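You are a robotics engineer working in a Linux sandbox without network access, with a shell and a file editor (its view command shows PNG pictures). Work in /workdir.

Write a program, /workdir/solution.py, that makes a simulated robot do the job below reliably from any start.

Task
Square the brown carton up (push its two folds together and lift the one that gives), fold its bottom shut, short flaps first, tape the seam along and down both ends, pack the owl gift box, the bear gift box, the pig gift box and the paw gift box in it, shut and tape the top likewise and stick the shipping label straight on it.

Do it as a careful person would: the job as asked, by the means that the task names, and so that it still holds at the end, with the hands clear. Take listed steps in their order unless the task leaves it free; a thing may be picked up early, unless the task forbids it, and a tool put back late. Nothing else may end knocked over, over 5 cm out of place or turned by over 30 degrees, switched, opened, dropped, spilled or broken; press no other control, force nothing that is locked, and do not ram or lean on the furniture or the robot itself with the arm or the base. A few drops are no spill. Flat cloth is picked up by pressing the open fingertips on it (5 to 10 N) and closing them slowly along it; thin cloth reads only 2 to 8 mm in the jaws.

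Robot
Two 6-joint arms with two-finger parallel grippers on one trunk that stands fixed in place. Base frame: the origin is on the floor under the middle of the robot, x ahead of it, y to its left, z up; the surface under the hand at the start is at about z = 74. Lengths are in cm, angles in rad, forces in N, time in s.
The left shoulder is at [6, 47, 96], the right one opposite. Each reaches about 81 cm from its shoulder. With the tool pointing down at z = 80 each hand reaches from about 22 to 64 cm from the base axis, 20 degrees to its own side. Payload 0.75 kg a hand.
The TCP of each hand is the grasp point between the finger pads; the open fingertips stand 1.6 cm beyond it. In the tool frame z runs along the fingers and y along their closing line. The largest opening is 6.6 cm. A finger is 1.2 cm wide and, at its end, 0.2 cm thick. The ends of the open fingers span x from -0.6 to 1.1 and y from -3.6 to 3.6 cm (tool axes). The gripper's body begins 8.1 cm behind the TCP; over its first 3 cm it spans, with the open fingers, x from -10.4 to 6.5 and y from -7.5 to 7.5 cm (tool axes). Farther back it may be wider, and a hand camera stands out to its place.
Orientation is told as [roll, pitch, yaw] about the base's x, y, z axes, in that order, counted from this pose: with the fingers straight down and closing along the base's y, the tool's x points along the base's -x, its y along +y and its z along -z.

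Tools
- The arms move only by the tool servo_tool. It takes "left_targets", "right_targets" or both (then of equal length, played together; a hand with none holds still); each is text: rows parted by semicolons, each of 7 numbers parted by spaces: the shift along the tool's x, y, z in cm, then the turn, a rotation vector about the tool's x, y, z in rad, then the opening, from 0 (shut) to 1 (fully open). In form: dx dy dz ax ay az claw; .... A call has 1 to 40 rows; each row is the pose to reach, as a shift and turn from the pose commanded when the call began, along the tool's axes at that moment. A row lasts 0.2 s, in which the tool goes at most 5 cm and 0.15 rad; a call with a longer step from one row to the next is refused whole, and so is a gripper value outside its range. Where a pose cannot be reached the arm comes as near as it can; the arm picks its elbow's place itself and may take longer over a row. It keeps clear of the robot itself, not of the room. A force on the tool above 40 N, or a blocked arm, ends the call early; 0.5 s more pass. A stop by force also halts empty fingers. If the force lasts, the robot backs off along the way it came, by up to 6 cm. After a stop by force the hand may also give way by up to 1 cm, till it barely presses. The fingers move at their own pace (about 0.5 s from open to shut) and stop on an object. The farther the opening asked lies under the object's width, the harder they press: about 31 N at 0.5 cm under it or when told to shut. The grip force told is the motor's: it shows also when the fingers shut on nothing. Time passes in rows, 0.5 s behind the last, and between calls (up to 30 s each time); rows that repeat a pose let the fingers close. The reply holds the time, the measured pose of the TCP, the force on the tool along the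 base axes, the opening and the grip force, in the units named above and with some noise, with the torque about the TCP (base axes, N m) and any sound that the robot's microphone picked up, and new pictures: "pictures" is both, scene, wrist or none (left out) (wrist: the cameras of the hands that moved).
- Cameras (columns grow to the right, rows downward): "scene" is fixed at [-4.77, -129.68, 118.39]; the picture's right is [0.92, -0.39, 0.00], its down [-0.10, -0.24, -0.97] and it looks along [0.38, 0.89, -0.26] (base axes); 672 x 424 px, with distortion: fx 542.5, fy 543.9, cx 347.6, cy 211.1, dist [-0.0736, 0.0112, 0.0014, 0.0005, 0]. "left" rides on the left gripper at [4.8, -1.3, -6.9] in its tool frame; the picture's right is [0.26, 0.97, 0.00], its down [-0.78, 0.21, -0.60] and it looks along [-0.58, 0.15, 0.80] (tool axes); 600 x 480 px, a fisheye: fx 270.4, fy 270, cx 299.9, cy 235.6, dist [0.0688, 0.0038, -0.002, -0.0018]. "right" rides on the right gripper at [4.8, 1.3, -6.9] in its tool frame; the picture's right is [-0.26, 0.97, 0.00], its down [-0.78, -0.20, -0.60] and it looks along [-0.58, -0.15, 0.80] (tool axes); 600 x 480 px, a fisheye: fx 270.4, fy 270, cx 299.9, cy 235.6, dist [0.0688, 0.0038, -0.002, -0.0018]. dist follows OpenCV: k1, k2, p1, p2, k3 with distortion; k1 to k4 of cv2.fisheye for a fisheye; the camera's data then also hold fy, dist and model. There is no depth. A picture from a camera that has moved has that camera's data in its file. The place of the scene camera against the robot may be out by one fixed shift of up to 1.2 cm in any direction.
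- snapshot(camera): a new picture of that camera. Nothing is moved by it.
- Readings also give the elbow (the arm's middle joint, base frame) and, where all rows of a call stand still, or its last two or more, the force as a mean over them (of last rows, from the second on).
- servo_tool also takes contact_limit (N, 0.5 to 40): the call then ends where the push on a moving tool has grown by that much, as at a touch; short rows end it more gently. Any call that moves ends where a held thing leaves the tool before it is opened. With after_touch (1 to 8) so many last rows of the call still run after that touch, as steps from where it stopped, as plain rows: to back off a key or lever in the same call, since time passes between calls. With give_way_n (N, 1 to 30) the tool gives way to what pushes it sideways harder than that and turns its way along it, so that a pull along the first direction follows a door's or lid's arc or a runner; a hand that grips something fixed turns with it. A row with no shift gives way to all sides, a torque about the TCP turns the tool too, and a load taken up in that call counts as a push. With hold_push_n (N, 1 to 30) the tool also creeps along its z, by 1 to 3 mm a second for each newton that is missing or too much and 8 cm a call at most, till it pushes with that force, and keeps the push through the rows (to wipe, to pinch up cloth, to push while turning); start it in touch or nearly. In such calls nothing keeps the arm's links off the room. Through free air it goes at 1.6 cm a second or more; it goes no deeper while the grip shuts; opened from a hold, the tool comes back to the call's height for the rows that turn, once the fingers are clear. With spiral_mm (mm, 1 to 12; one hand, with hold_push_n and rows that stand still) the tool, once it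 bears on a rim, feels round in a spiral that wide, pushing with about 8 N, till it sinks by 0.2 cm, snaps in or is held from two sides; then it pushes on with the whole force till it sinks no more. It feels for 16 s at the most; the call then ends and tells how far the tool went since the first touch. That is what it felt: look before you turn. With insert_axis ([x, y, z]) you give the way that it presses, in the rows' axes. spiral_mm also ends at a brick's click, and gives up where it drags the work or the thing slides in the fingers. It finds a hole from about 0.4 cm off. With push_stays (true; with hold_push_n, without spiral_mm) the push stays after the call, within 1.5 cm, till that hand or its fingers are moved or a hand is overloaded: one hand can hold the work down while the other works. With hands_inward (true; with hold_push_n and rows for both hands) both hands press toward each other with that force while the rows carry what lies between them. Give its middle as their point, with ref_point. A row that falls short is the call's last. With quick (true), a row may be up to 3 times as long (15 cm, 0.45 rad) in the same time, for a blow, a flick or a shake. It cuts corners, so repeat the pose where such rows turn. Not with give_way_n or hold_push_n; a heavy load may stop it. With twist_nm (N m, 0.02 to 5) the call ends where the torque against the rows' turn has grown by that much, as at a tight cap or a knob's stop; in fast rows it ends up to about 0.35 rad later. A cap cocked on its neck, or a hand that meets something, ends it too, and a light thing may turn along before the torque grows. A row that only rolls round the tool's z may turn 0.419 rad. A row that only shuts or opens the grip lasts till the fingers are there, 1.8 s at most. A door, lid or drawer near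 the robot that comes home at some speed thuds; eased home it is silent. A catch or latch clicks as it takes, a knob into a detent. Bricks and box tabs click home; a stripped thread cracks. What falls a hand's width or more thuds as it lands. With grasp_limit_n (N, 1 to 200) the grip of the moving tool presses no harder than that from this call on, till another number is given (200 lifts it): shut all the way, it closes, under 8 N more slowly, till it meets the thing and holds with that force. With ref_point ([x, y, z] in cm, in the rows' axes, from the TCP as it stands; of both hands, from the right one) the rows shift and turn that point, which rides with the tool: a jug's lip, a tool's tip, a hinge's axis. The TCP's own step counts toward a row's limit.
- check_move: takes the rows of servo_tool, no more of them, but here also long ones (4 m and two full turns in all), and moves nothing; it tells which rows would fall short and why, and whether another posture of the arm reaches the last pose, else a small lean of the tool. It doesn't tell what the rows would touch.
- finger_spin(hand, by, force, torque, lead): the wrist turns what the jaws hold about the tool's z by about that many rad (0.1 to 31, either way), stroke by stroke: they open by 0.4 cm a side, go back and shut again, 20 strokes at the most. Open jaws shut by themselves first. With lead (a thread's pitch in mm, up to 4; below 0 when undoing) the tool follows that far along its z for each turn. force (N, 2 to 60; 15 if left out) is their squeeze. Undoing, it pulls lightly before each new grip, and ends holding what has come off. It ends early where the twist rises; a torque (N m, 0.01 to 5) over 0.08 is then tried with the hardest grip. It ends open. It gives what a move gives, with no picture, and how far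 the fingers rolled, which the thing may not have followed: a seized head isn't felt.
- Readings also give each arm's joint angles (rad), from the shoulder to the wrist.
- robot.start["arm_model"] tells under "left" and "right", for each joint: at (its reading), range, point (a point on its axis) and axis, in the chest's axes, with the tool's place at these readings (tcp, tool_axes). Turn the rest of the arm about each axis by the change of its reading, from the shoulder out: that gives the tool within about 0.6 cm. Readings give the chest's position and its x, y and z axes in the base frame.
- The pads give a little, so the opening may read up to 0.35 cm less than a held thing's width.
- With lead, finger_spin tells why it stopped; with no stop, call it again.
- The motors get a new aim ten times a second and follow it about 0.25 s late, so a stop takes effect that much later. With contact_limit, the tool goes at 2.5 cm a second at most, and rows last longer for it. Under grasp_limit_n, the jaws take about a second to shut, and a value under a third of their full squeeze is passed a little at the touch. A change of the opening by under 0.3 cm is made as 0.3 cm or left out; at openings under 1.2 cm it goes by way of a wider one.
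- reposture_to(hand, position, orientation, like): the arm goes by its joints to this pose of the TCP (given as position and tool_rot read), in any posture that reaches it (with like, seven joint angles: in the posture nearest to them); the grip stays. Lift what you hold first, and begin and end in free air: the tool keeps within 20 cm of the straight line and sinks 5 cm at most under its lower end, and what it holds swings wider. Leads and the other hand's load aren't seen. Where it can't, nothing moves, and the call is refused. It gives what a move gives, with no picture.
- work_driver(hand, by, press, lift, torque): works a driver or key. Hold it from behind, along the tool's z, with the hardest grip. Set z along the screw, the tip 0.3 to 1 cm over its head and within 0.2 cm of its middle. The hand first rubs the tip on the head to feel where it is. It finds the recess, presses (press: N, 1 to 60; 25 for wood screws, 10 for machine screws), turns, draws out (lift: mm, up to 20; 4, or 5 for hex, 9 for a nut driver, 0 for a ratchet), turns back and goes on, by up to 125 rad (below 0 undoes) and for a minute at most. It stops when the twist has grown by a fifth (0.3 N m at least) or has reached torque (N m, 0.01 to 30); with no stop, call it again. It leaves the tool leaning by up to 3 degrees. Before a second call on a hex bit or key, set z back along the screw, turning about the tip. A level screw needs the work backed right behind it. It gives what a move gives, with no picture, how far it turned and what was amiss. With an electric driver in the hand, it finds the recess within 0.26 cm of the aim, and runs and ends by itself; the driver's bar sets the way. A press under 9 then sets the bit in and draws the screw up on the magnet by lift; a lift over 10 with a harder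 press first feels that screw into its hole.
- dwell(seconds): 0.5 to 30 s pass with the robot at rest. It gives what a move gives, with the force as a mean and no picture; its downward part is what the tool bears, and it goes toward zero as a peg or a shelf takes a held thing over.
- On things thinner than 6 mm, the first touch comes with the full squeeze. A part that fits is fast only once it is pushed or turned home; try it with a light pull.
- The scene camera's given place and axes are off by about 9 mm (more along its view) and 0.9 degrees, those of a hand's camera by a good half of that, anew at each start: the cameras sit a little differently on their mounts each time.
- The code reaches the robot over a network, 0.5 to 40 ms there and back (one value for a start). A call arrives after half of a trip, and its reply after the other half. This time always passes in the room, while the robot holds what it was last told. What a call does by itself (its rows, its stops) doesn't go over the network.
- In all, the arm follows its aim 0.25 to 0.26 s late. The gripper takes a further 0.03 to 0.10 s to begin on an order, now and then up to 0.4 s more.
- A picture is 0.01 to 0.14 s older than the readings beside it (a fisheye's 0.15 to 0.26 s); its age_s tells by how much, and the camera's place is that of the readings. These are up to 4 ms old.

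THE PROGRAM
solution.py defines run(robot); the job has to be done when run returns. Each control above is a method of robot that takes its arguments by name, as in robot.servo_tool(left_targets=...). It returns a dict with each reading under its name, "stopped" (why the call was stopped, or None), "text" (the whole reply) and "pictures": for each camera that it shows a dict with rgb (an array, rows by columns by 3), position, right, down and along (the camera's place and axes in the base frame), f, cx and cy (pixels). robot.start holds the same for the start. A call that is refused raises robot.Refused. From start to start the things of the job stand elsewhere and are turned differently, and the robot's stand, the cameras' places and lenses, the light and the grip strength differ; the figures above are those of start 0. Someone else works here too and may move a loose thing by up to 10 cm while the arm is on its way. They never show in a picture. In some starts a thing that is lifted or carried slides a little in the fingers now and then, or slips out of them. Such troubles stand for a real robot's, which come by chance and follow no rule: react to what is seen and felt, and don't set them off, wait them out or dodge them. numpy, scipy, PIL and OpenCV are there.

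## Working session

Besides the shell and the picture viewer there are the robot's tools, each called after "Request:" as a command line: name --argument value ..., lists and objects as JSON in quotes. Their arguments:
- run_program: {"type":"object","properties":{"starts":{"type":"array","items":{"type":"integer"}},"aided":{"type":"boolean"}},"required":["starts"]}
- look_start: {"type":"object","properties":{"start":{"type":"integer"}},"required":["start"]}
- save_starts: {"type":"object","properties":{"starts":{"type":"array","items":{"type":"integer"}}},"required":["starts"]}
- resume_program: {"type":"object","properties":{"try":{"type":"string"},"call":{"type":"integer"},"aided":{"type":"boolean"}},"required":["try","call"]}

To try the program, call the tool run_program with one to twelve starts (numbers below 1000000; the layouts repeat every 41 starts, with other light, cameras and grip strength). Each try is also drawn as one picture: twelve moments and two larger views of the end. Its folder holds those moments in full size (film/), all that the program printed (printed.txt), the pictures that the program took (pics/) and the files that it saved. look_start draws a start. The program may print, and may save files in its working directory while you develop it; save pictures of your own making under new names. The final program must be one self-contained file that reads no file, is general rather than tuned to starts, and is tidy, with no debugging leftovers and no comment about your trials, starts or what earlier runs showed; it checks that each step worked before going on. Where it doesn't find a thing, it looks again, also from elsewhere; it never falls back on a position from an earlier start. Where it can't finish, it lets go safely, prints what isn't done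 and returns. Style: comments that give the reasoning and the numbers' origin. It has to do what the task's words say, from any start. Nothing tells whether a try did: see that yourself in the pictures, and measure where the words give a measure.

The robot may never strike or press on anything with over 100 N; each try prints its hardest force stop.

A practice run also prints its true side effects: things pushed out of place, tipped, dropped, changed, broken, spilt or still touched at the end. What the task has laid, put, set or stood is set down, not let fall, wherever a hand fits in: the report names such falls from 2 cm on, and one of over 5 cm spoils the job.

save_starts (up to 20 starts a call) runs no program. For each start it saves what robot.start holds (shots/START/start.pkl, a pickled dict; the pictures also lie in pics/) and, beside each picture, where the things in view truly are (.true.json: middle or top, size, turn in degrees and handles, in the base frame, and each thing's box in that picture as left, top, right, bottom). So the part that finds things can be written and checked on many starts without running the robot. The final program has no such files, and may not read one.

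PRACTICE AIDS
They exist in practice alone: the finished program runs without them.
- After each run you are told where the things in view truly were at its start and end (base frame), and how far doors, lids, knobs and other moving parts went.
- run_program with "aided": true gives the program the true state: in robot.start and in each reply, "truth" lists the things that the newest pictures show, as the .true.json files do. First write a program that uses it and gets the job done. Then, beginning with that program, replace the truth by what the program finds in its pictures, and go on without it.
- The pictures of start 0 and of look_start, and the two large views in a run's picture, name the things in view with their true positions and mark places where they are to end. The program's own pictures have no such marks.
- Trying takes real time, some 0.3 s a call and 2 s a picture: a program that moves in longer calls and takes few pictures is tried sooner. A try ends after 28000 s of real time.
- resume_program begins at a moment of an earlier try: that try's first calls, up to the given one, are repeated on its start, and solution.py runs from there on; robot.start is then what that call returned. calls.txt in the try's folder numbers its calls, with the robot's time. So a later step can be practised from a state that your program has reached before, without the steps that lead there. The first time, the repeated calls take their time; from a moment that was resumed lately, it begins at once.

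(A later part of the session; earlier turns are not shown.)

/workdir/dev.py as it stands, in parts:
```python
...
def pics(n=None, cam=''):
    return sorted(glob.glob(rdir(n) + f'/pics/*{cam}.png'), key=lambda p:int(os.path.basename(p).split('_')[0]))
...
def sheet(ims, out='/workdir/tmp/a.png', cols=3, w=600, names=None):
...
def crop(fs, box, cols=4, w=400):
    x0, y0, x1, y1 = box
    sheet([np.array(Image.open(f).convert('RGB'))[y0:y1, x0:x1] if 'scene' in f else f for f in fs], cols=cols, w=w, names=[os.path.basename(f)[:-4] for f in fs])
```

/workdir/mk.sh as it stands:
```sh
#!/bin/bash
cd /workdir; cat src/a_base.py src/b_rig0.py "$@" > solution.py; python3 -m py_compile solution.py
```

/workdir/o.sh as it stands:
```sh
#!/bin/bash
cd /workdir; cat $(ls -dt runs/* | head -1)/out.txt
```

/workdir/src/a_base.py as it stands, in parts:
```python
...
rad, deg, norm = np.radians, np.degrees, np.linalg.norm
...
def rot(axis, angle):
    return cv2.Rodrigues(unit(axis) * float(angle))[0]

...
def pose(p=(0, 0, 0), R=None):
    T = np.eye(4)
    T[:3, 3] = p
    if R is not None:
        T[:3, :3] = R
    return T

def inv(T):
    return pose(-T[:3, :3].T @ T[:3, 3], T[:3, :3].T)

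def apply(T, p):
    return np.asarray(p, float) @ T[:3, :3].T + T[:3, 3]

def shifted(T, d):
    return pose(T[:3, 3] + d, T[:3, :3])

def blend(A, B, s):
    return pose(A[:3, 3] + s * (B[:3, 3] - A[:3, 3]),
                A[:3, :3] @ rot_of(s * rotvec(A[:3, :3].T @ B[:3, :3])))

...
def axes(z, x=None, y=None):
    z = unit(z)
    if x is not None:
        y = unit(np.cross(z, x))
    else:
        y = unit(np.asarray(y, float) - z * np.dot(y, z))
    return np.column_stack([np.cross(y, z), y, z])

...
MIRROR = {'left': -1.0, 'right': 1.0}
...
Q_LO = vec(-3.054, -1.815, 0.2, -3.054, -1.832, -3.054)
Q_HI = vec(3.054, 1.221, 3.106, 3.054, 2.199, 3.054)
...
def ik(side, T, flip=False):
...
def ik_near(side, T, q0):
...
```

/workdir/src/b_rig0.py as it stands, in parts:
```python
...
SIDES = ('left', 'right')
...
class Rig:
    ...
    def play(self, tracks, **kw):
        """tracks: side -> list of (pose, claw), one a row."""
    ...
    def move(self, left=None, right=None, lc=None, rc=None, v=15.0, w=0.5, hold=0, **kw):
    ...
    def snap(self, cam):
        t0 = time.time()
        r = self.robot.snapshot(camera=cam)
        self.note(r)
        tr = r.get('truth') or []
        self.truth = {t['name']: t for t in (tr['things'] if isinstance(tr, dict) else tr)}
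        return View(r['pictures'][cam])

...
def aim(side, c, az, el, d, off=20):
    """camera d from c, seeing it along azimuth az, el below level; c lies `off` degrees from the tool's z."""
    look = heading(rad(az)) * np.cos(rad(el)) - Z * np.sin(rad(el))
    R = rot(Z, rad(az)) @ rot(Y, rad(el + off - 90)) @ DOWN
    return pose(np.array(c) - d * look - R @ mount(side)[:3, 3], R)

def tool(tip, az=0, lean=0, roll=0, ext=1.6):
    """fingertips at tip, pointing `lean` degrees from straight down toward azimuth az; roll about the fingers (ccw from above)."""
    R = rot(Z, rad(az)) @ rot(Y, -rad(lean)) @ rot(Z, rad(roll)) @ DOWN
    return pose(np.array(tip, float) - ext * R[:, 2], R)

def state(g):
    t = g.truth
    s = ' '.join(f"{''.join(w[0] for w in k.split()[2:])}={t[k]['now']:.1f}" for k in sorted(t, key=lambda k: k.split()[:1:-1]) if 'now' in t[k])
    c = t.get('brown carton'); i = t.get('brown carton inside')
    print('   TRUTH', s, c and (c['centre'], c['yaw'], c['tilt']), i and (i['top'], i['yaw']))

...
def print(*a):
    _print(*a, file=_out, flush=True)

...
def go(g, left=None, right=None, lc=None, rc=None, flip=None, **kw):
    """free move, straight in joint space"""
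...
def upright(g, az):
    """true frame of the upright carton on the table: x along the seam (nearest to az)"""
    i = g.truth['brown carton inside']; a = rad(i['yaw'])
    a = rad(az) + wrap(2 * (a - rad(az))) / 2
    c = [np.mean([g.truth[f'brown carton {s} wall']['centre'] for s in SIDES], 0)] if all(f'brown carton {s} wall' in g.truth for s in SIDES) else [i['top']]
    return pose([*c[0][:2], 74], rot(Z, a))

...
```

```bash
cd /workdir && ./o.sh; python3 -c "
from dev import *
sheet(pics(None,'left')[1:]+pics(None,'scene')[-2:],cols=4,w=420)"
```

```text
restored /workdir/runs/043_start16/cmds.pkl 8
#1 t=405 l p=39.9 22.0 82.0 e=0.0 0.2 0.6 er=1 F=-1 1 0 w=3.33
#2 t=406 l p=42.8 23.3 81.8 e=-0.1 0.1 0.4 er=1 F=-2 1 2 w=3.33
  LABEL ([48.0, 25.6, 81.5], -65.0, 0, [81.4, 81.6], [7.6, 11.4, 0.0]) [50.3, 26.7, 77.7]
#3 t=408 l p=42.9 23.4 82.0 e=-0.0 0.1 0.5 er=1 F=-4 3 7 w=0.04
  LABEL ([48.0, 25.7, 82.2], -65.0, 0, [81.5, 82.8], [7.6, 11.4, 0.0]) [50.3, 26.7, 77.7]
#4 t=409 l p=41.1 22.6 82.5 e=-0.1 0.2 0.4 er=1 F=1 -2 -2 w=0.03
  LABEL ([46.2, 25.0, 82.4], -64.0, 6, [81.5, 83.3], [7.6, 11.4, 0.0]) [50.3, 26.7, 77.7]
#5 t=411 l p=38.4 21.3 84.4 e=-0.1 0.2 0.4 er=1 F=2 -1 -2 w=0.03
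  LABEL ([43.4, 23.6, 83.4], -64.0, 19, [81.5, 85.2], [7.6, 11.4, 0.0]) [50.3, 26.7, 77.7]
#6 t=414 l p=36.7 20.5 98.5 e=0.0 0.2 0.4 er=1 F=-0 0 -1 w=0.03
  LABEL ([41.1, 22.8, 96.5], -63.0, 32, [93.6, 99.4], [7.6, 11.4, 0.0]) [50.3, 26.7, 77.7]
#7 t=417 l p=30.4 -7.7 99.0 e=0.0 0.1 0.1 er=1 F=-0 3 0 w=0.03
  LABEL ([34.9, -10.1, 96.4], -124.0, 34, [93.4, 99.4], [7.6, 11.4, 0.0]) None
```

View /workdir/tmp/a.png

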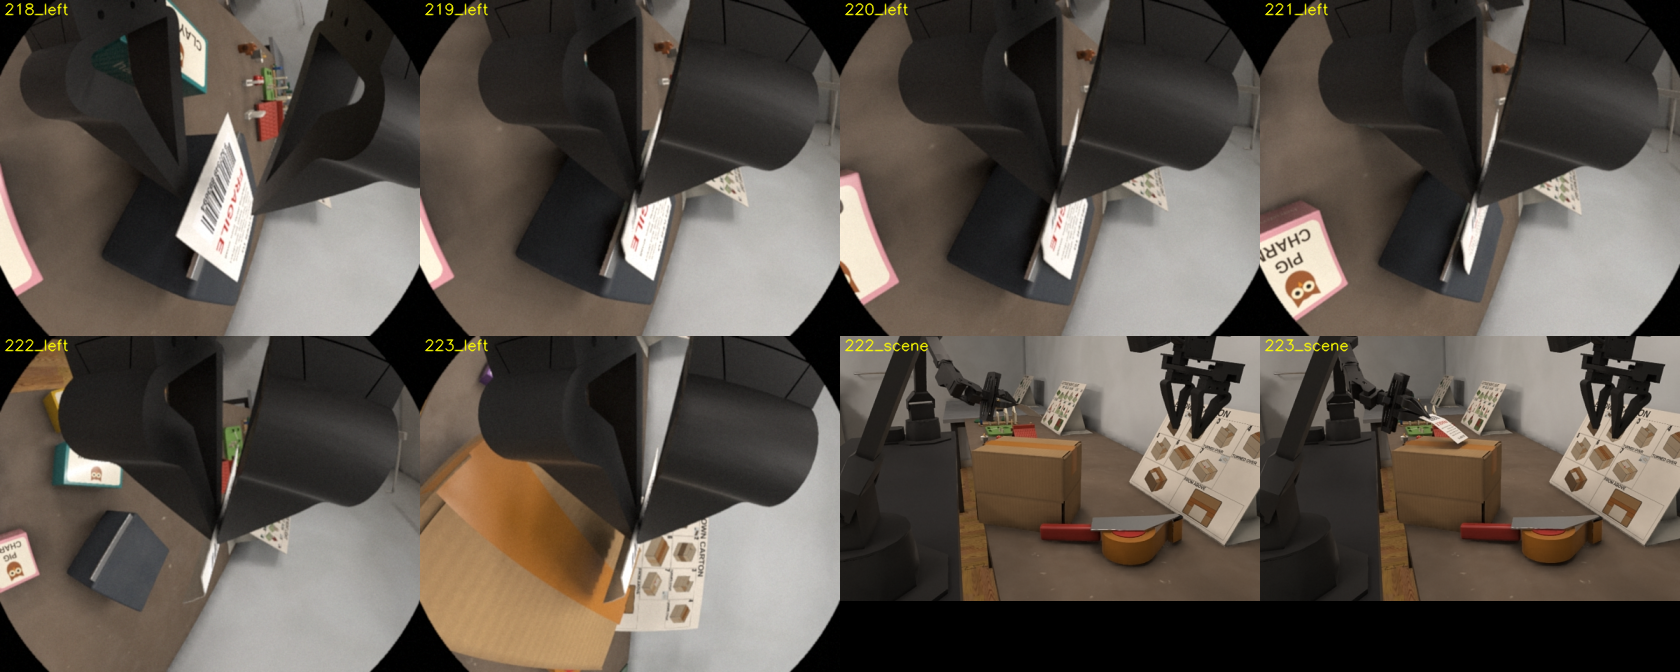

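```bash
cd /workdir && cat > exp/e37.py <<'E'
def main(g):
    def lab(): t = g.truth.get('shipping label'); print('  LABEL', t and (apply(inv(D), t['centre']).round(1), t['yaw'], t['tilt'], t['foot_top_z']))
    K = g.mem['K']
    def H(x, z, p): return pose([x, 0, z], rot(Y, rad(p)) @ axes(X, x=-Y)) @ pose([0, 0, -1.6])
    D = K @ pose([0, 0, 18.3], rot(Z, np.pi))
    g.move(left=D @ H(-4.1, 3, 22), v=3, pictures='both'); lab()
    g.move(left=D @ H(-4.1, 0.8, 25), v=3, pictures='both'); lab()
    g.move(lc=0.2, hold=3, pictures='both'); lab()
    g.move(left=D @ H(-6, 0.8, 25), v=3, pictures='both'); lab()
    g.move(left=D @ H(-9, 1.5, 25), v=3, pictures='both'); lab()
    g.move(left=D @ H(-12, 6, 25), v=6)
    go(g, left=aim('left', D[:3, 3], -45, 65, 18, 15), lc=1, pictures='both'); lab()
E
./mk.sh exp/e37.py; python3 dry.py 44 7
```

```text
dry end 6 calls 426 sTraceback (most recent call last):
  File "/workdir/dry.py", line 68, in <module>
    try: run(f)
         ~~~^^^
  File "<string>", line 320, in run
  File "<string>", line 470, in main
  File "<string>", line 368, in go
AssertionError: ('no ik', 'left', None)
```

Request:
resume_program --try "044_start16" --call 170 --aided true

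```text
start 16: the program crashed; ended at 426 s after 6 calls; force stops 0; side effects: none; picture: runs/045_start16/film.png
truly, at the start (base frame, cm): brown carton middle [40.6, -7.4, 74.2], turned -103.0 degrees; owl gift box middle [35.8, 28.1, 76.1], turned -113.0 degrees; brown carton inside top [36.3, -6.4, 82.3], turned -103.0 degrees; bear gift box middle [26.8, 28.5, 75.6], turned -78.0 degrees; pig gift box middle [41.0, 12.7, 75.7], turned -110.0 degrees; paw gift box middle [31.7, 13.2, 75.4], turned -90.0 degrees; shipping label middle [48.9, 24.8, 81.5], turned -59.0 degrees; label feeder middle [51.1, 26.2, 77.7], turned -59.0 degrees; brown carton left bottom flap middle [32.8, -2.5, 74.8], turned to 0.0 degrees (shut 90.0, open 0.0); brown carton front bottom flap middle [31.7, -5.4, 74.2], turned to 0.0 degrees (shut 90.0, open 0.0); brown carton back bottom flap middle [28.1, -20.9, 75.1], turned to 0.0 degrees (shut 90.0, open 0.0); brown carton left wall middle [41.3, -4.5, 74.8], turned to 2.0 degrees (shut 90.0, open 0.0); brown carton right bottom flap middle [27.8, -23.9, 74.5], turned to -0.0 degrees (shut 90.0, open 0.0); brown carton back wall middle [37.0, -23.0, 75.1], turned to 178.0 degrees (shut 90.0, open 0.0); brown carton right wall middle [36.3, -26.0, 74.5], turned to 2.0 degrees (shut 90.0, open 0.0); brown carton left top flap middle [49.8, -6.5, 74.8], turned to 0.0 degrees (shut 90.0, open 0.0)
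truly, at the end (base frame, cm): brown carton middle [26.6, -15.0, 87.1], turned -35.0 degrees; owl gift box middle [35.8, 28.1, 76.1], turned -113.0 degrees; brown carton inside top [31.3, -8.3, 91.6], turned -35.0 degrees; pig gift box middle [41.6, 13.6, 75.7], turned -102.0 degrees; shipping label middle [31.9, -7.5, 92.4], turned -123.0 degrees; brown carton left bottom flap middle [25.3, -4.1, 91.8], turned to 90.0 degrees (shut 90.0, open 0.0); brown carton back bottom flap middle [33.4, -4.7, 92.2], turned to 90.3 degrees (shut 90.0, open 0.0); brown carton front bottom flap middle [28.9, -11.6, 92.2], turned to 90.2 degrees (shut 90.0, open 0.0); brown carton left wall middle [22.0, -1.8, 87.1], turned to 90.8 degrees (shut 90.0, open 0.0); brown carton right bottom flap middle [37.0, -12.3, 91.8], turned to 90.0 degrees (shut 90.0, open 0.0); brown carton back wall middle [35.7, -1.4, 87.1], turned to 89.2 degrees (shut 90.0, open 0.0); brown carton right wall middle [40.4, -14.5, 87.1], turned to 90.8 degrees (shut 90.0, open 0.0); brown carton front top flap middle [26.6, -15.0, 78.0], turned to 0.4 degrees (shut 90.0, open 0.0); brown carton right top flap middle [40.4, -14.5, 78.4], turned to 0.0 degrees (shut 90.0, open 0.0); red tape gun middle [48.1, -32.3, 76.7], turned -27.0 degrees; carton leaflet middle [80.8, -19.0, 87.3], turned -89.0 degrees
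truly, parts that move: brown carton left bottom flap turns from 90 (shut) to 0 (open) degrees: 0 at the start, 0 to 90 on the way, 90 at the end; brown carton front bottom flap turns from 90 (shut) to 0 (open) degrees: 0 at the start, 0 to 90.2 on the way, 90.2 at the end; brown carton back bottom flap turns from 90 (shut) to 0 (open) degrees: 0 at the start, 0 to 90.3 on the way, 90.3 at the end; brown carton left wall turns from 90 (shut) to 0 (open) degrees: 2 at the start, 2 to 90.8 on the way, 90.8 at the end; brown carton right bottom flap turns from 90 (shut) to 0 (open) degrees: -0 at the start, -0 to 90 on the way, 90 at the end; brown carton back wall turns from 90 (shut) to 0 (open) degrees: 178 at the start, 89.2 to 178 on the way, 89.2 at the end; brown carton right wall turns from 90 (shut) to 0 (open) degrees: 2 at the start, 2 to 90.8 on the way, 90.8 at the end; brown carton left top flap turns from 90 (shut) to 0 (open) degrees: 0 at the start, -0.1 to 0 on the way, -0.1 at the end
Traceback (most recent call last):
  File "solution.py", line 320, in run
    main(rig)
    ~~~~^^^^^
  File "solution.py", line 470, in main
    go(g, left=aim('left', D[:3, 3], -45, 65, 18, 15), lc=1, pictures='both'); lab()
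    ~~^^^^^^^^^^^^^^^^^^^^^^^^^^^^^^^^^^^^^^^^^^^^^^^^^^^^^^^^^^^^^^^^^^^^^^^
  File "solution.py", line 368, in go
    assert q1, ('no ik', s, ik(s, T))
           ^^
AssertionError: ('no ik', 'left', None)
```

```bash
cd /workdir && ./o.sh; python3 -c "
from dev import *
crop(pics(None,'scene')[1:]+pics(None,'left')[1:],(190,90,400,220),4,420)"
```

```text
restored /workdir/runs/044_start16/cmds.pkl 7
#1 t=419 l p=31.5 -8.3 96.1 e=0.3 0.1 0.2 er=1 F=-1 2 -0 w=0.03
  LABEL (array([0.1, 1.1, 2.1]), -123.0, 22, [92.4, 96.5])
#2 t=420 l p=31.3 -8.3 94.0 e=0.2 0.1 0.3 er=1 F=-1 3 -0 w=0.03
  LABEL (array([0.3, 1. , 1.1]), -123.0, 4, [92.4, 94.4])
#3 t=422 l p=31.3 -8.3 94.0 e=0.2 0.1 0.3 er=1 F=-0 3 -0 w=1.33
  LABEL (array([0. , 1. , 0.7]), -123.0, 2, [92.4, 93.7])
#4 t=423 l p=29.9 -7.2 93.7 e=0.3 0.1 -0.0 er=1 F=2 -4 -1 w=1.33
  LABEL (array([-1.7,  1. ,  0.6]), -124.0, 6, [92.4, 93.4])
#5 t=425 l p=27.4 -5.5 94.5 e=0.2 0.1 0.1 er=1 F=1 -4 -2 w=1.33
  LABEL (array([-4.8,  0.9,  1. ]), -125.0, 14, [92.4, 94.2])
#6 t=426 l p=24.9 -3.8 99.1 e=0.3 0.1 0.1 er=1 F=-1 -4 -2 w=1.33
```

View /workdir/tmp/a.png

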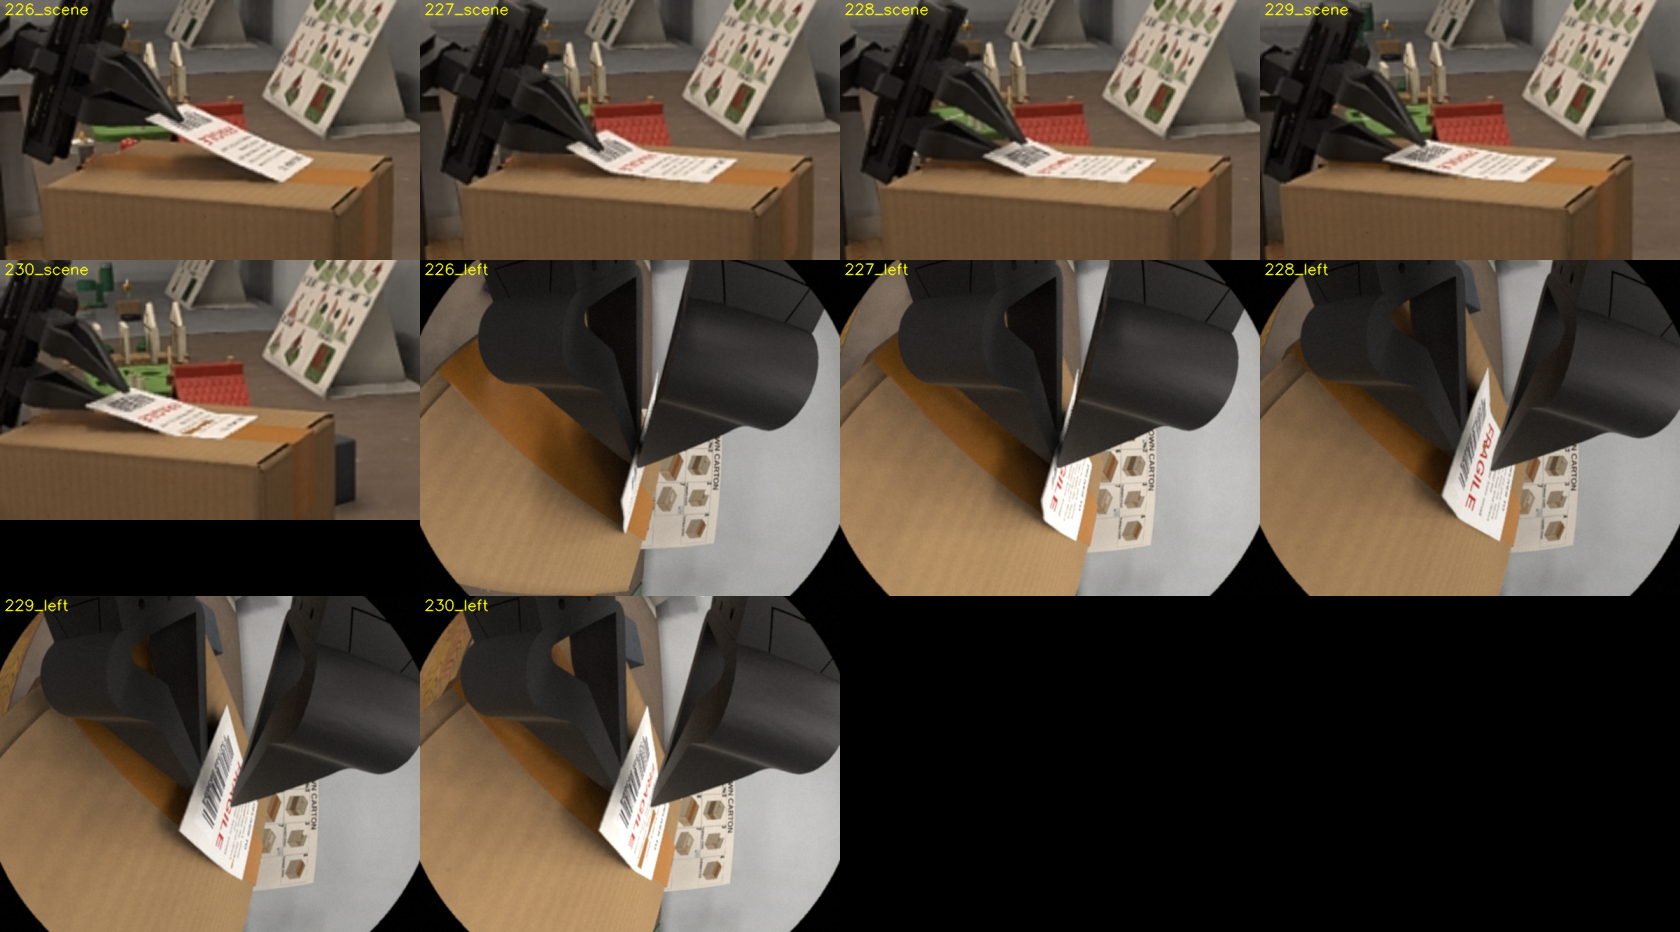

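```bash
cd /workdir
cat > exp/e38.py <<'E'
def main(g):
    g.snap('scene'); K = upright(g, 145)
    A = K @ pose([0, 0, 11.5]); B = pose([34, -8, 74 + 7.1], rot(Z, rad(90)))
    def hand(s, C, p, turn, out=0):
        m = -MIRROR[s]
        R = rot(Y, -m * rad(p)) @ axes(-m * X, x=-Z * turn)
        return C @ pose([m * (11.33 + out), 0, 0], R) @ pose([-.25, 0, -1.6])
    def path(d):
        P = [(shifted(A, z * Z), 40) for z in np.linspace(0, 9, 7)]
        for f in np.linspace(0, 1, 46)[1:]:
            M = blend(shifted(A, 9 * Z), shifted(B, 13.4 * Z), min(1, 1.5 * f)); ph = np.pi * np.clip((f - .15) / .85, 0, 1)
            P.append((M @ pose(R=rot(X, d * ph)), 40 * np.cos(ph)))
        return P + [(shifted(P[-1][0], -z * Z), -40) for z in np.linspace(0, 13.6, 14)[1:]]
    best = []
    for d in (1, -1):
        pick = {}
        for s in SIDES:
            o = []
            for turn in (1, -1):
                q = ik(s, hand(s, *path(d)[0], turn)); Q = []
                for C, p in path(d):
                    q = ik_near(s, hand(s, C, p, turn), q); Q.append(q)
                Q = np.array(Q); o.append((min((Q - Q_LO).min(), (Q_HI - Q).min(), Q[:, 4].min()), turn))
                print(d, s, turn, Q.min(0).round(1), Q.max(0).round(1))
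            pick[s] = max(o)
        best.append((min(v[0] for v in pick.values()), d, pick))
    _, d, pick = max(best, key=lambda b: b[0]); print(d, pick)
    H = lambda s, C, p, out=0: hand(s, C, p, pick[s][1], out)
    go(g, **{s: shifted(H(s, A, 40, 4), 8 * Z) for s in SIDES}, lc=1, rc=1, flip={s: False for s in SIDES})
    g.move(**{s: [H(s, A, 40, 3), H(s, A, 40, .5)] for s in SIDES}, v=6)
    def rows(P, F):
        return {s: [(H(s, C, p), 1, np.r_[MIRROR[s] * f * C[:3, 0], np.cross(1.6 * H(s, C, p)[:3, 2], MIRROR[s] * f * C[:3, 0])]) for (C, p), f in zip(P, F)] for s in SIDES}
    g.play(rows([(A, 40)] * 8, np.linspace(1, 8, 8)), pictures='scene'); state(g)
    P = path(d)
    for i in range(0, len(P), 11):
        g.play(rows(P[i:i + 11], [8] * 11), pictures='scene'); state(g)
    g.play(rows([P[-1]] * 8, np.linspace(7, 0, 8)))
    g.move(**{s: [H(s, *P[-1], 3), shifted(H(s, *P[-1], 4), 15 * Z)] for s in SIDES}, v=8, pictures='scene'); state(g)
    K = upright(g, 90)
    def S(s, th, r):
        m = MIRROR[s]
        return K @ tool([0, m * (8.2 - .4 + r * np.sin(rad(th))), 10.4 + r * np.cos(rad(th))], 90 - m * 90, 35, 0)
    go(g, **{s: S(s, -12, 11) for s in SIDES}, lc=0, rc=0)
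    g.move(**{s: [S(s, t, 6.3) for t in (-15, 0, 20, 45, 68)] for s in SIDES}, v=5, hold=5, pictures='scene'); state(g)
    g.move(**{s: [S(s, 45, 6.3), S(s, 10, 6.5), S(s, 0, 12)] for s in SIDES}, v=5, pictures='scene'); state(g)
E
./mk.sh exp/e38.py; python3 dry.py 45 6; cat tmp/out.txt | head -12
```

```text
#3 rows=10 {'left stand': (0.28, 6)} ('l', [1.52, 0.45, 1.93, -1.4, 0.65, -1.1]) ('r', [0.44, 0.81, 1.18, 0.73, 1.65, -2.23])
#4 rows=8 {'left stand': (0.58, 0)} ('l', [1.46, 0.46, 1.9, -1.4, 0.66, -1.12]) ('r', [0.51, 0.8, 1.2, 0.75, 1.65, -2.23])
#5 rows=11 {'left stand': (0.81, 0)} ('l', [1.4, 0.18, 1.95, -1.16, 0.56, -1.57]) ('r', [0.47, 0.58, 1.29, 0.8, 1.68, -2.07])
#6 rows=11 {'left jump': (-0.87, 6)} ('l', [0.92, 0.19, 2.2, -0.99, -0.58, -1.7]) ('r', [0.38, 0.63, 1.42, 0.97, 1.8, -1.46])
#13 reposture left
dry end 16 calls 472 s
restored /workdir/runs/045_start16/cmds.pkl 6
1 left 1 [ 0.8  0.1  1.8 -2.  -1.2  1.4] [ 1.5  0.5  2.2 -0.6  0.7  4.7]
1 left -1 [ 0.8  0.1  1.8 -2.1 -1.2 -1.9] [ 1.5  0.5  2.2 -0.6  0.7  1.6]
1 right 1 [ 0.2 -0.1  1.1  0.7  0.7 -2.2] [0.4 0.8 2.6 2.1 1.8 1.2]
1 right -1 [ 0.2 -0.1  1.1  0.7  0.7  0.9] [0.4 0.8 2.6 2.1 1.8 4.4]
-1 left 1 [ 0.6  0.1  1.7 -5.2  0.5  0.9] [ 1.5  0.5  2.3 -1.1  1.3  2. ]
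-1 left -1 [ 0.6  0.1  1.7 -5.2  0.5 -2.2] [ 1.5  0.5  2.3 -1.1  1.3 -1.1]
-1 right 1 [ 0.2 -0.   1.1  0.7  0.8 -5.7] [ 0.4  0.8  2.3  1.7  1.8 -2.1]
-1 right -1 [ 0.2 -0.   1.1  0.7  0.8 -2.5] [0.4 0.8 2.3 1.7 1.8 1.1]
1 {'left': (np.float64(-1.1883545051641855), -1), 'right': (np.float64(0.40138169209800223), 1)}
#2 t=430 l p=17.5 1.5 94.3 e=0.0 0.0 -0.0 er=1 F=-1 -4 -2 w=6.6
#2 t=430 r p=44.6 -17.3 94.7 e=-0.1 0.2 -0.0 er=0 F=0 -0 0 w=6.6
```

```bash
cd /workdir && python3 - <<'E'
s=open('exp/e38.py').read()
a=s.index("        P = [(shifted(A, z"); b=s.index("    best = []")
s=s[:a]+'''        P = [(shifted(A, z * Z), 60) for z in np.linspace(0, 9, 7)]
        M = shifted(B, 13.4 * Z)
        P += [(blend(shifted(A, 9 * Z), M, f), 60) for f in np.linspace(0, 1, 20)[1:]]
        P += [(M, p) for p in np.linspace(60, 10, 12)[1:]]
        P += [(M @ pose(R=rot(X, d * ph)), 10 * np.cos(ph)) for ph in np.linspace(0, np.pi, 40)[1:]]
        return P + [(shifted(P[-1][0], -z * Z), -10 - min(30, 3 * z)) for z in np.linspace(0, 13.6, 14)[1:]]
'''+s[b:]
s=s.replace('A, 40','A, 60')
open('exp/e38.py','w').write(s)
E
./mk.sh exp/e38.py; python3 dry.py 45 6; cat tmp/out.txt | head -10
```

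```text
#2 rows=40 {'right q5': (0.02, 0)} ('l', [1.47, 0.24, 1.73, -0.63, 0.87, 0.62]) ('r', [0.41, 0.61, 1.09, 0.42, 1.67, -2.19])
#4 rows=10 {'left stand': (1.01, 6)} ('l', [1.4, 0.45, 1.71, -0.59, 0.69, 1.2]) ('r', [0.54, 0.64, 1.32, 0.48, 1.41, -2.12])
dry end 19 calls 484 s
restored /workdir/runs/045_start16/cmds.pkl 6
1 left 1 [ 0.6  0.2  1.6 -0.6  0.6 -2.5] [1.4 0.5 2.1 2.2 1.2 1.2]
1 left -1 [ 0.6  0.2  1.6 -0.6  0.6 -5.7] [ 1.4  0.5  2.1  2.2  1.2 -1.9]
1 right 1 [ 0.2 -0.   1.2  0.5  0.8 -2.6] [0.5 0.7 2.4 1.8 1.6 0.8]
1 right -1 [ 0.2 -0.   1.2  0.5  0.8  0.6] [0.5 0.7 2.4 1.8 1.6 3.9]
-1 left 1 [ 0.6  0.2  1.6 -0.6  0.6 -5.7] [1.4 0.5 2.1 2.2 1.2 1.2]
-1 left -1 [ 0.6  0.2  1.6 -0.6  0.6 -8.8] [ 1.4  0.5  2.1  2.2  1.2 -1.9]
-1 right 1 [ 0.2 -0.   1.2  0.5  0.8 -5.7] [ 0.5  0.7  2.4  1.8  1.6 -1.3]
-1 right -1 [ 0.2 -0.   1.2  0.5  0.8 -2.6] [0.5 0.7 2.4 1.8 1.6 1.8]
1 {'left': (np.float64(0.5378382870124487), 1), 'right': (np.float64(0.48354158172642636), 1)}
```

```bash
cd /workdir && python3 -c "
from dev import *
sheet([f'/workdir/shots/{n}/pics/000_left.png' for n in range(40)],cols=8,w=240,names=[str(n) for n in range(40)])"
```

```text
(no output)
```

View /workdir/tmp/a.png

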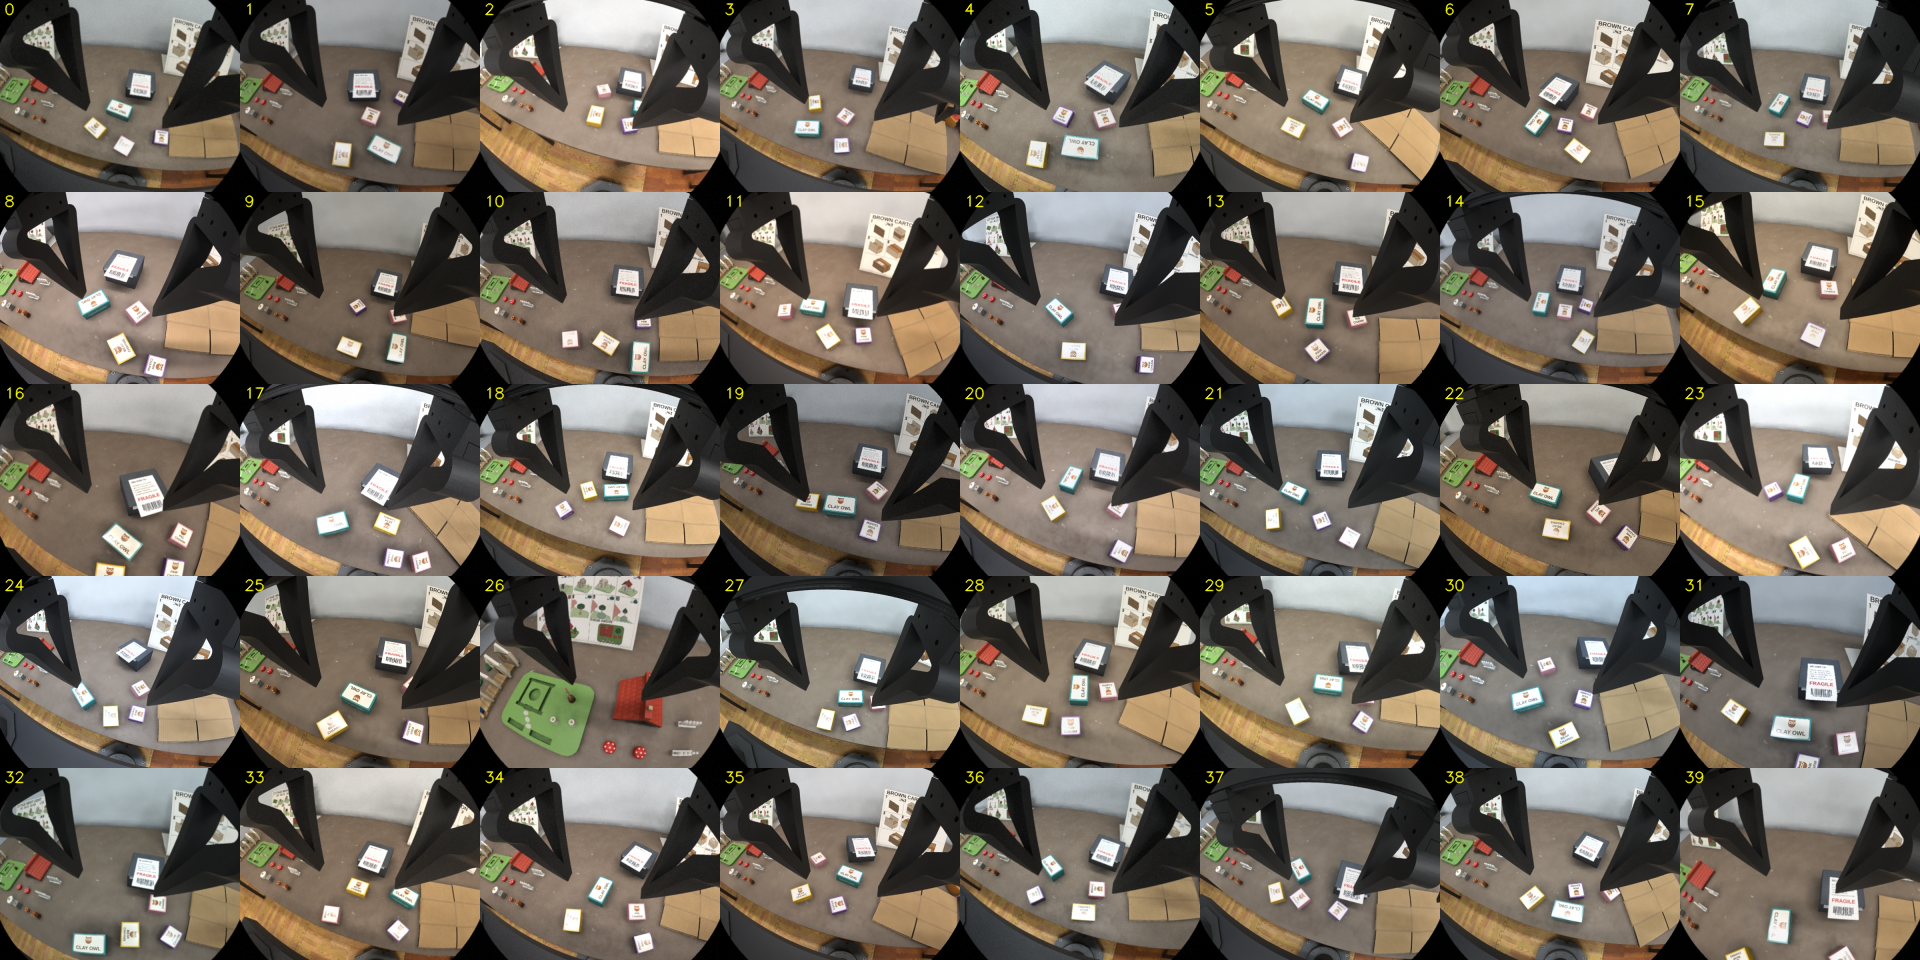

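Request:
resume_program --try "045_start16" --call 176 --aided true

```text
start 16: the program crashed; ended at 463 s after 14 calls; force stops 1, the hardest at 48 N; side effects: none; picture: runs/046_start16/film.png
truly, at the start (base frame, cm): brown carton middle [40.6, -7.4, 74.2], turned -103.0 degrees; owl gift box middle [35.8, 28.1, 76.1], turned -113.0 degrees; brown carton inside top [36.3, -6.4, 82.3], turned -103.0 degrees; bear gift box middle [26.8, 28.5, 75.6], turned -78.0 degrees; pig gift box middle [41.0, 12.7, 75.7], turned -110.0 degrees; paw gift box middle [31.7, 13.2, 75.4], turned -90.0 degrees; shipping label middle [48.9, 24.8, 81.5], turned -59.0 degrees; label feeder middle [51.1, 26.2, 77.7], turned -59.0 degrees; brown carton left bottom flap middle [32.8, -2.5, 74.8], turned to 0.0 degrees (shut 90.0, open 0.0); brown carton front bottom flap middle [31.7, -5.4, 74.2], turned to 0.0 degrees (shut 90.0, open 0.0); brown carton back bottom flap middle [28.1, -20.9, 75.1], turned to 0.0 degrees (shut 90.0, open 0.0); brown carton left wall middle [41.3, -4.5, 74.8], turned to 2.0 degrees (shut 90.0, open 0.0); brown carton right bottom flap middle [27.8, -23.9, 74.5], turned to -0.0 degrees (shut 90.0, open 0.0); brown carton back wall middle [37.0, -23.0, 75.1], turned to 178.0 degrees (shut 90.0, open 0.0); brown carton right wall middle [36.3, -26.0, 74.5], turned to 2.0 degrees (shut 90.0, open 0.0); brown carton left top flap middle [49.8, -6.5, 74.8], turned to 0.0 degrees (shut 90.0, open 0.0)
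truly, at the end (base frame, cm): brown carton middle [28.9, -12.9, 87.1], turned 0.0 degrees; owl gift box middle [35.8, 28.1, 76.1], turned -113.0 degrees; brown carton inside top [29.0, -4.7, 91.6], turned 0.0 degrees; bear gift box middle [26.8, 28.5, 75.6], turned -78.0 degrees; pig gift box middle [41.6, 13.6, 75.7], turned -102.0 degrees; paw gift box middle [31.7, 13.2, 75.4], turned -90.0 degrees; shipping label middle [29.0, -3.7, 92.4], turned -89.0 degrees; brown carton back bottom flap middle [28.7, -0.6, 92.2], turned to 90.2 degrees (shut 90.0, open 0.0); brown carton front bottom flap middle [28.9, -8.8, 92.2], turned to 90.2 degrees (shut 90.0, open 0.0); brown carton right wall middle [40.0, -4.8, 87.1], turned to 90.8 degrees (shut 90.0, open 0.0); brown carton front top flap middle [28.9, -12.8, 78.0], turned to 1.8 degrees (shut 90.0, open 0.0); brown carton left bottom flap middle [21.7, -4.6, 91.8], turned to 90.0 degrees (shut 90.0, open 0.0); brown carton left wall middle [17.6, -4.6, 87.1], turned to 90.8 degrees (shut 90.0, open 0.0); brown carton left top flap middle [17.7, -4.6, 78.4], turned to 0.1 degrees (shut 90.0, open 0.0); red tape gun middle [48.2, -31.1, 76.7], turned -29.0 degrees; label feeder middle [50.3, 26.7, 77.7], turned -65.0 degrees
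truly, parts that move: brown carton left bottom flap turns from 90 (shut) to 0 (open) degrees: 0 at the start, 0 to 90 on the way, 90 at the end; brown carton front bottom flap turns from 90 (shut) to 0 (open) degrees: 0 at the start, 0 to 90.2 on the way, 90.2 at the end; brown carton back bottom flap turns from 90 (shut) to 0 (open) degrees: 0 at the start, 0 to 90.3 on the way, 90.2 at the end; brown carton left wall turns from 90 (shut) to 0 (open) degrees: 2 at the start, 2 to 90.8 on the way, 90.8 at the end; brown carton right bottom flap turns from 90 (shut) to 0 (open) degrees: -0 at the start, -0 to 90 on the way, 90 at the end; brown carton back wall turns from 90 (shut) to 0 (open) degrees: 178 at the start, 89.2 to 178 on the way, 89.2 at the end; brown carton right wall turns from 90 (shut) to 0 (open) degrees: 2 at the start, 2 to 90.8 on the way, 90.8 at the end; brown carton left top flap turns from 90 (shut) to 0 (open) degrees: 0 at the start, -0.1 to 0.1 on the way, 0.1 at the end
Traceback (most recent call last):
  File "solution.py", line 320, in run
    main(rig)
    ~~~~^^^^^
  File "solution.py", line 495, in main
    g.play(rows(P[i:i + 11], [8] * 11), pictures='scene'); state(g)
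    ~~~~~~^^^^^^^^^^^^^^^^^^^^^^^^^^^^^^^^^^^^^^^^^^^^^^^
  File "solution.py", line 267, in play
    r = self.robot.servo_tool(**args)
Refused: row 1 steps farther than a row can; nothing moved
```

```bash
cd /workdir && ./o.sh | tail -n +11 | sed 's/[a-z]bf=90.[0-9] //g'; python3 -c "
from dev import *
crop(pics(None,'scene')[1:],(130,0,480,330),5,330)"
```

```text
#2 t=435 l p=19.7 0.7 95.7 e=-0.0 0.0 0.4 er=1 F=-0 -1 -2 w=6.57
#2 t=435 r p=46.4 -20.4 95.7 e=-0.1 0.2 -0.2 er=1 F=0 -0 1 w=6.58
#3 t=437 l p=18.2 1.0 95.4 e=0.0 0.0 0.4 er=1 F=-1 -1 -1 w=6.57
#3 t=437 r p=44.2 -17.2 94.7 e=-0.0 0.1 -0.3 er=1 F=-2 -2 1 w=6.58
#4 t=439 l p=21.0 -1.0 87.4 e=-0.0 0.0 0.4 er=1 F=-1 4 -1 w=6.57
#4 t=439 r p=41.5 -15.4 86.4 e=0.2 -0.1 -0.7 er=1 F=5 2 -1 w=6.58
#5 t=442 l p=20.9 -1.5 87.3 e=-0.6 -0.2 0.3 er=1 F=-12 9 0 w=6.57
#5 t=442 r p=41.4 -15.7 86.4 e=0.4 -0.7 -0.6 er=2 F=14 -5 -1 w=6.58
   TRUTH ftf=0.4 ltf=-0.1 rtf=0.0 bw=89.2 lw=90.8 rw=90.8 ([27.1, -15.4, 87.2], -33.0, 90) ([31.6, -8.6, 91.6], -33.0)
#6 t=444 l p=25.2 0.2 96.9 e=1.6 -0.3 0.9 er=2 F=-0 -3 0 w=6.57
#6 t=444 r p=37.8 -14.7 95.7 e=-2.2 2.1 -0.3 er=4 F=3 2 -1 w=6.58
   TRUTH ftf=0.5 ltf=-0.0 rtf=0.0 bw=89.2 lw=90.8 rw=90.8 ([30.4, -10.9, 87.1], -10.0, 90) ([31.8, -2.9, 91.6], -10.0)
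#7 t=447 l p=30.8 2.6 97.1 e=-0.2 -1.1 1.0 er=2 F=-2 2 -0 w=6.57
#7 t=447 r p=34.5 -18.0 95.9 e=-1.3 1.7 -0.1 er=3 F=2 2 0 w=6.58
   TRUTH ftf=0.5 ltf=-0.0 rtf=0.0 bw=89.2 lw=90.8 rw=90.8 ([30.4, -10.9, 87.1], -10.0, 90) ([31.8, -2.9, 91.6], -10.0)
#8 t=450 l p=32.5 3.5 96.2 e=-1.5 -1.1 0.8 er=2 F=0 -0 1 w=6.57
#8 t=450 r p=33.0 -19.6 95.7 e=-1.0 1.0 0.2 er=3 F=0 1 1 w=6.58
   TRUTH ftf=0.5 ltf=-0.0 rtf=0.0 bw=89.2 lw=90.8 rw=90.8 ([30.4, -10.9, 87.1], -10.0, 90) None
#9 t=453 l p=33.3 3.9 96.2 e=-0.9 -1.0 1.3 er=2 F=-0 0 5 w=6.55
#9 t=453 r p=33.3 -19.9 94.8 e=-0.9 1.0 -0.1 er=3 F=-2 0 1 w=6.58
   TRUTH ftf=0.5 ltf=-0.0 rtf=0.0 bw=89.2 lw=90.8 rw=90.8 ([30.4, -10.9, 87.1], -10.0, 90) None
#10 t=455 l p=34.5 4.2 96.9 e=0.2 -0.7 2.3 er=3 F=5 0 12 w=6.36
#10 t=455 r p=33.4 -19.9 94.5 e=-0.9 1.1 -0.0 er=3 F=-0 -0 2 w=6.58
   TRUTH ftf=1.1 rtf=0.0 bw=89.2 lw=90.8 rw=90.8 ([28.8, -11.5, 87.1], -8.0, 90) ([29.9, -3.4, 91.6], -8.0)
#11 t=458 l p=34.3 4.8 95.7 e=0.3 -0.2 1.2 er=1 F=6 2 1 w=6.47
#11 t=458 r p=33.0 -19.9 94.4 e=-1.1 1.1 -0.0 er=3 F=1 1 -2 w=6.58
   TRUTH ftf=1.2 rtf=0.0 bw=89.2 lw=90.8 rw=90.8 ([28.8, -12.0, 87.2], -1.0, 90) ([28.9, -3.9, 91.6], -1.0)
#12 t=461 l p=32.6 4.0 94.4 e=-1.4 -0.9 0.8 er=2 F=-2 2 1 w=6.57
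#12 t=461 r p=33.1 -19.8 93.8 e=-0.9 1.1 0.2 er=3 F=-1 -0 -0 w=6.58
   TRUTH ftf=1.3 rtf=0.0 bw=89.2 lw=90.8 rw=90.8 ([28.8, -12.3, 87.1], -1.0, 90) ([28.9, -4.1, 91.6], -1.0)
#13 t=463 l p=33.8 1.6 93.8 e=0.0 0.0 0.0 er=0 F=1 -1 1 w=6.57
#13 t=463 r p=33.2 -19.5 87.4 e=0.0 0.0 0.0 er=0 F=1 1 0 w=6.58
   STOPPED stopped in row 9 (left hand): the force on the tool passed its limit at 48 N (the readings are from after the stop); the commanded pose is now the measured one
   TRUTH ftf=1.8 rtf=0.0 bw=89.2 lw=90.8 rw=90.8 ([28.9, -12.9, 87.1], 0.0, 90) ([29.0, -4.7, 91.6], 0.0)
```

View /workdir/tmp/a.png

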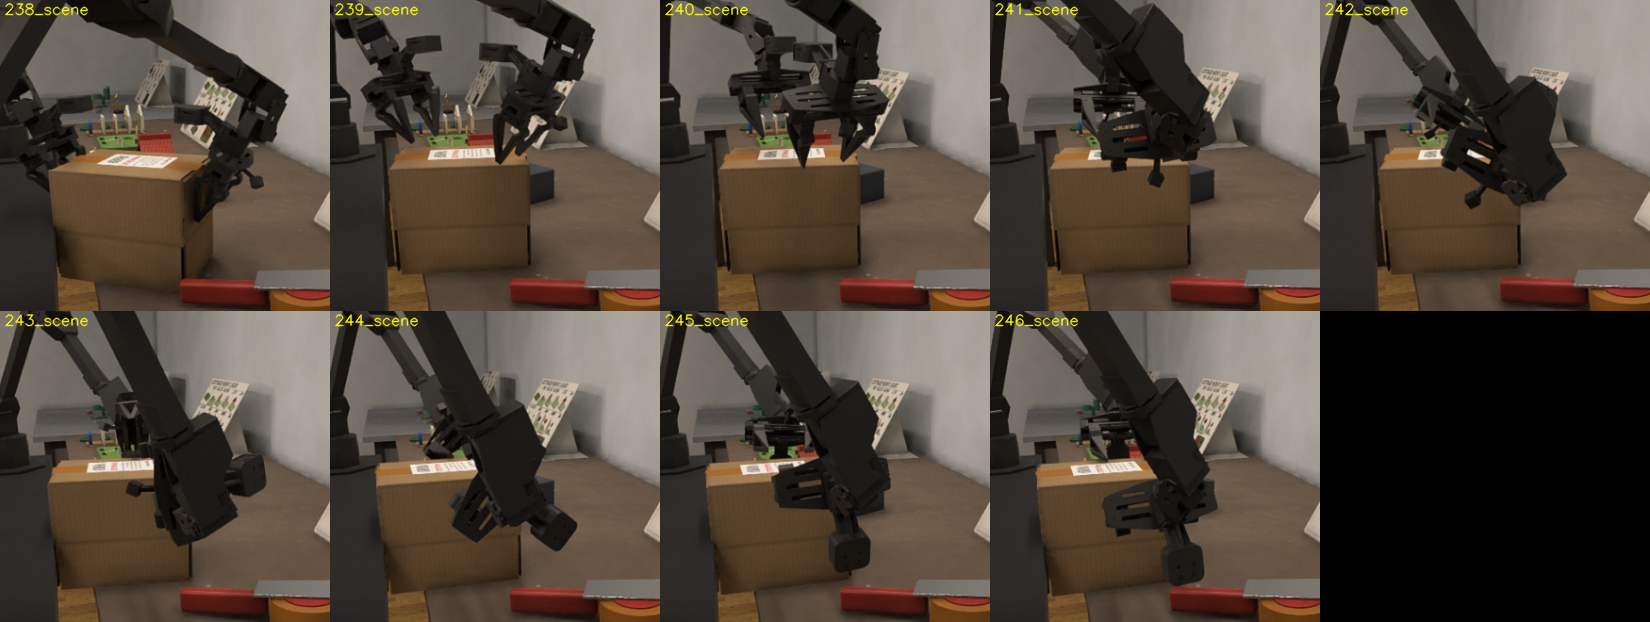

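```bash
cd /workdir && cat > exp/e39.py <<'E'
def main(g):
    A = pose([31.3, -8.3, 85.5], rot(Z, rad(145)))
    def H(s, C, p, out=0):
        m = -MIRROR[s]
        R = rot(Y, -m * rad(p)) @ axes(-m * X, x=-Z)
        return C @ pose([m * (11.33 + out), 0, 0], R) @ pose([-.25, 0, -1.6])
    def rows(P, F):
        return {s: [(H(s, C, p), 1, np.r_[MIRROR[s] * f * C[:3, 0], np.cross(1.6 * H(s, C, p)[:3, 2], MIRROR[s] * f * C[:3, 0])]) for (C, p), f in zip(P, F)] for s in SIDES}
    for z in (1, 2, 3, 4, 6, 9):
        g.play(rows([(shifted(A, z * Z), 60)] * 2, [8] * 2), pictures='both'); state(g)
E
./mk.sh exp/e39.py
```

```text
(no output)
```

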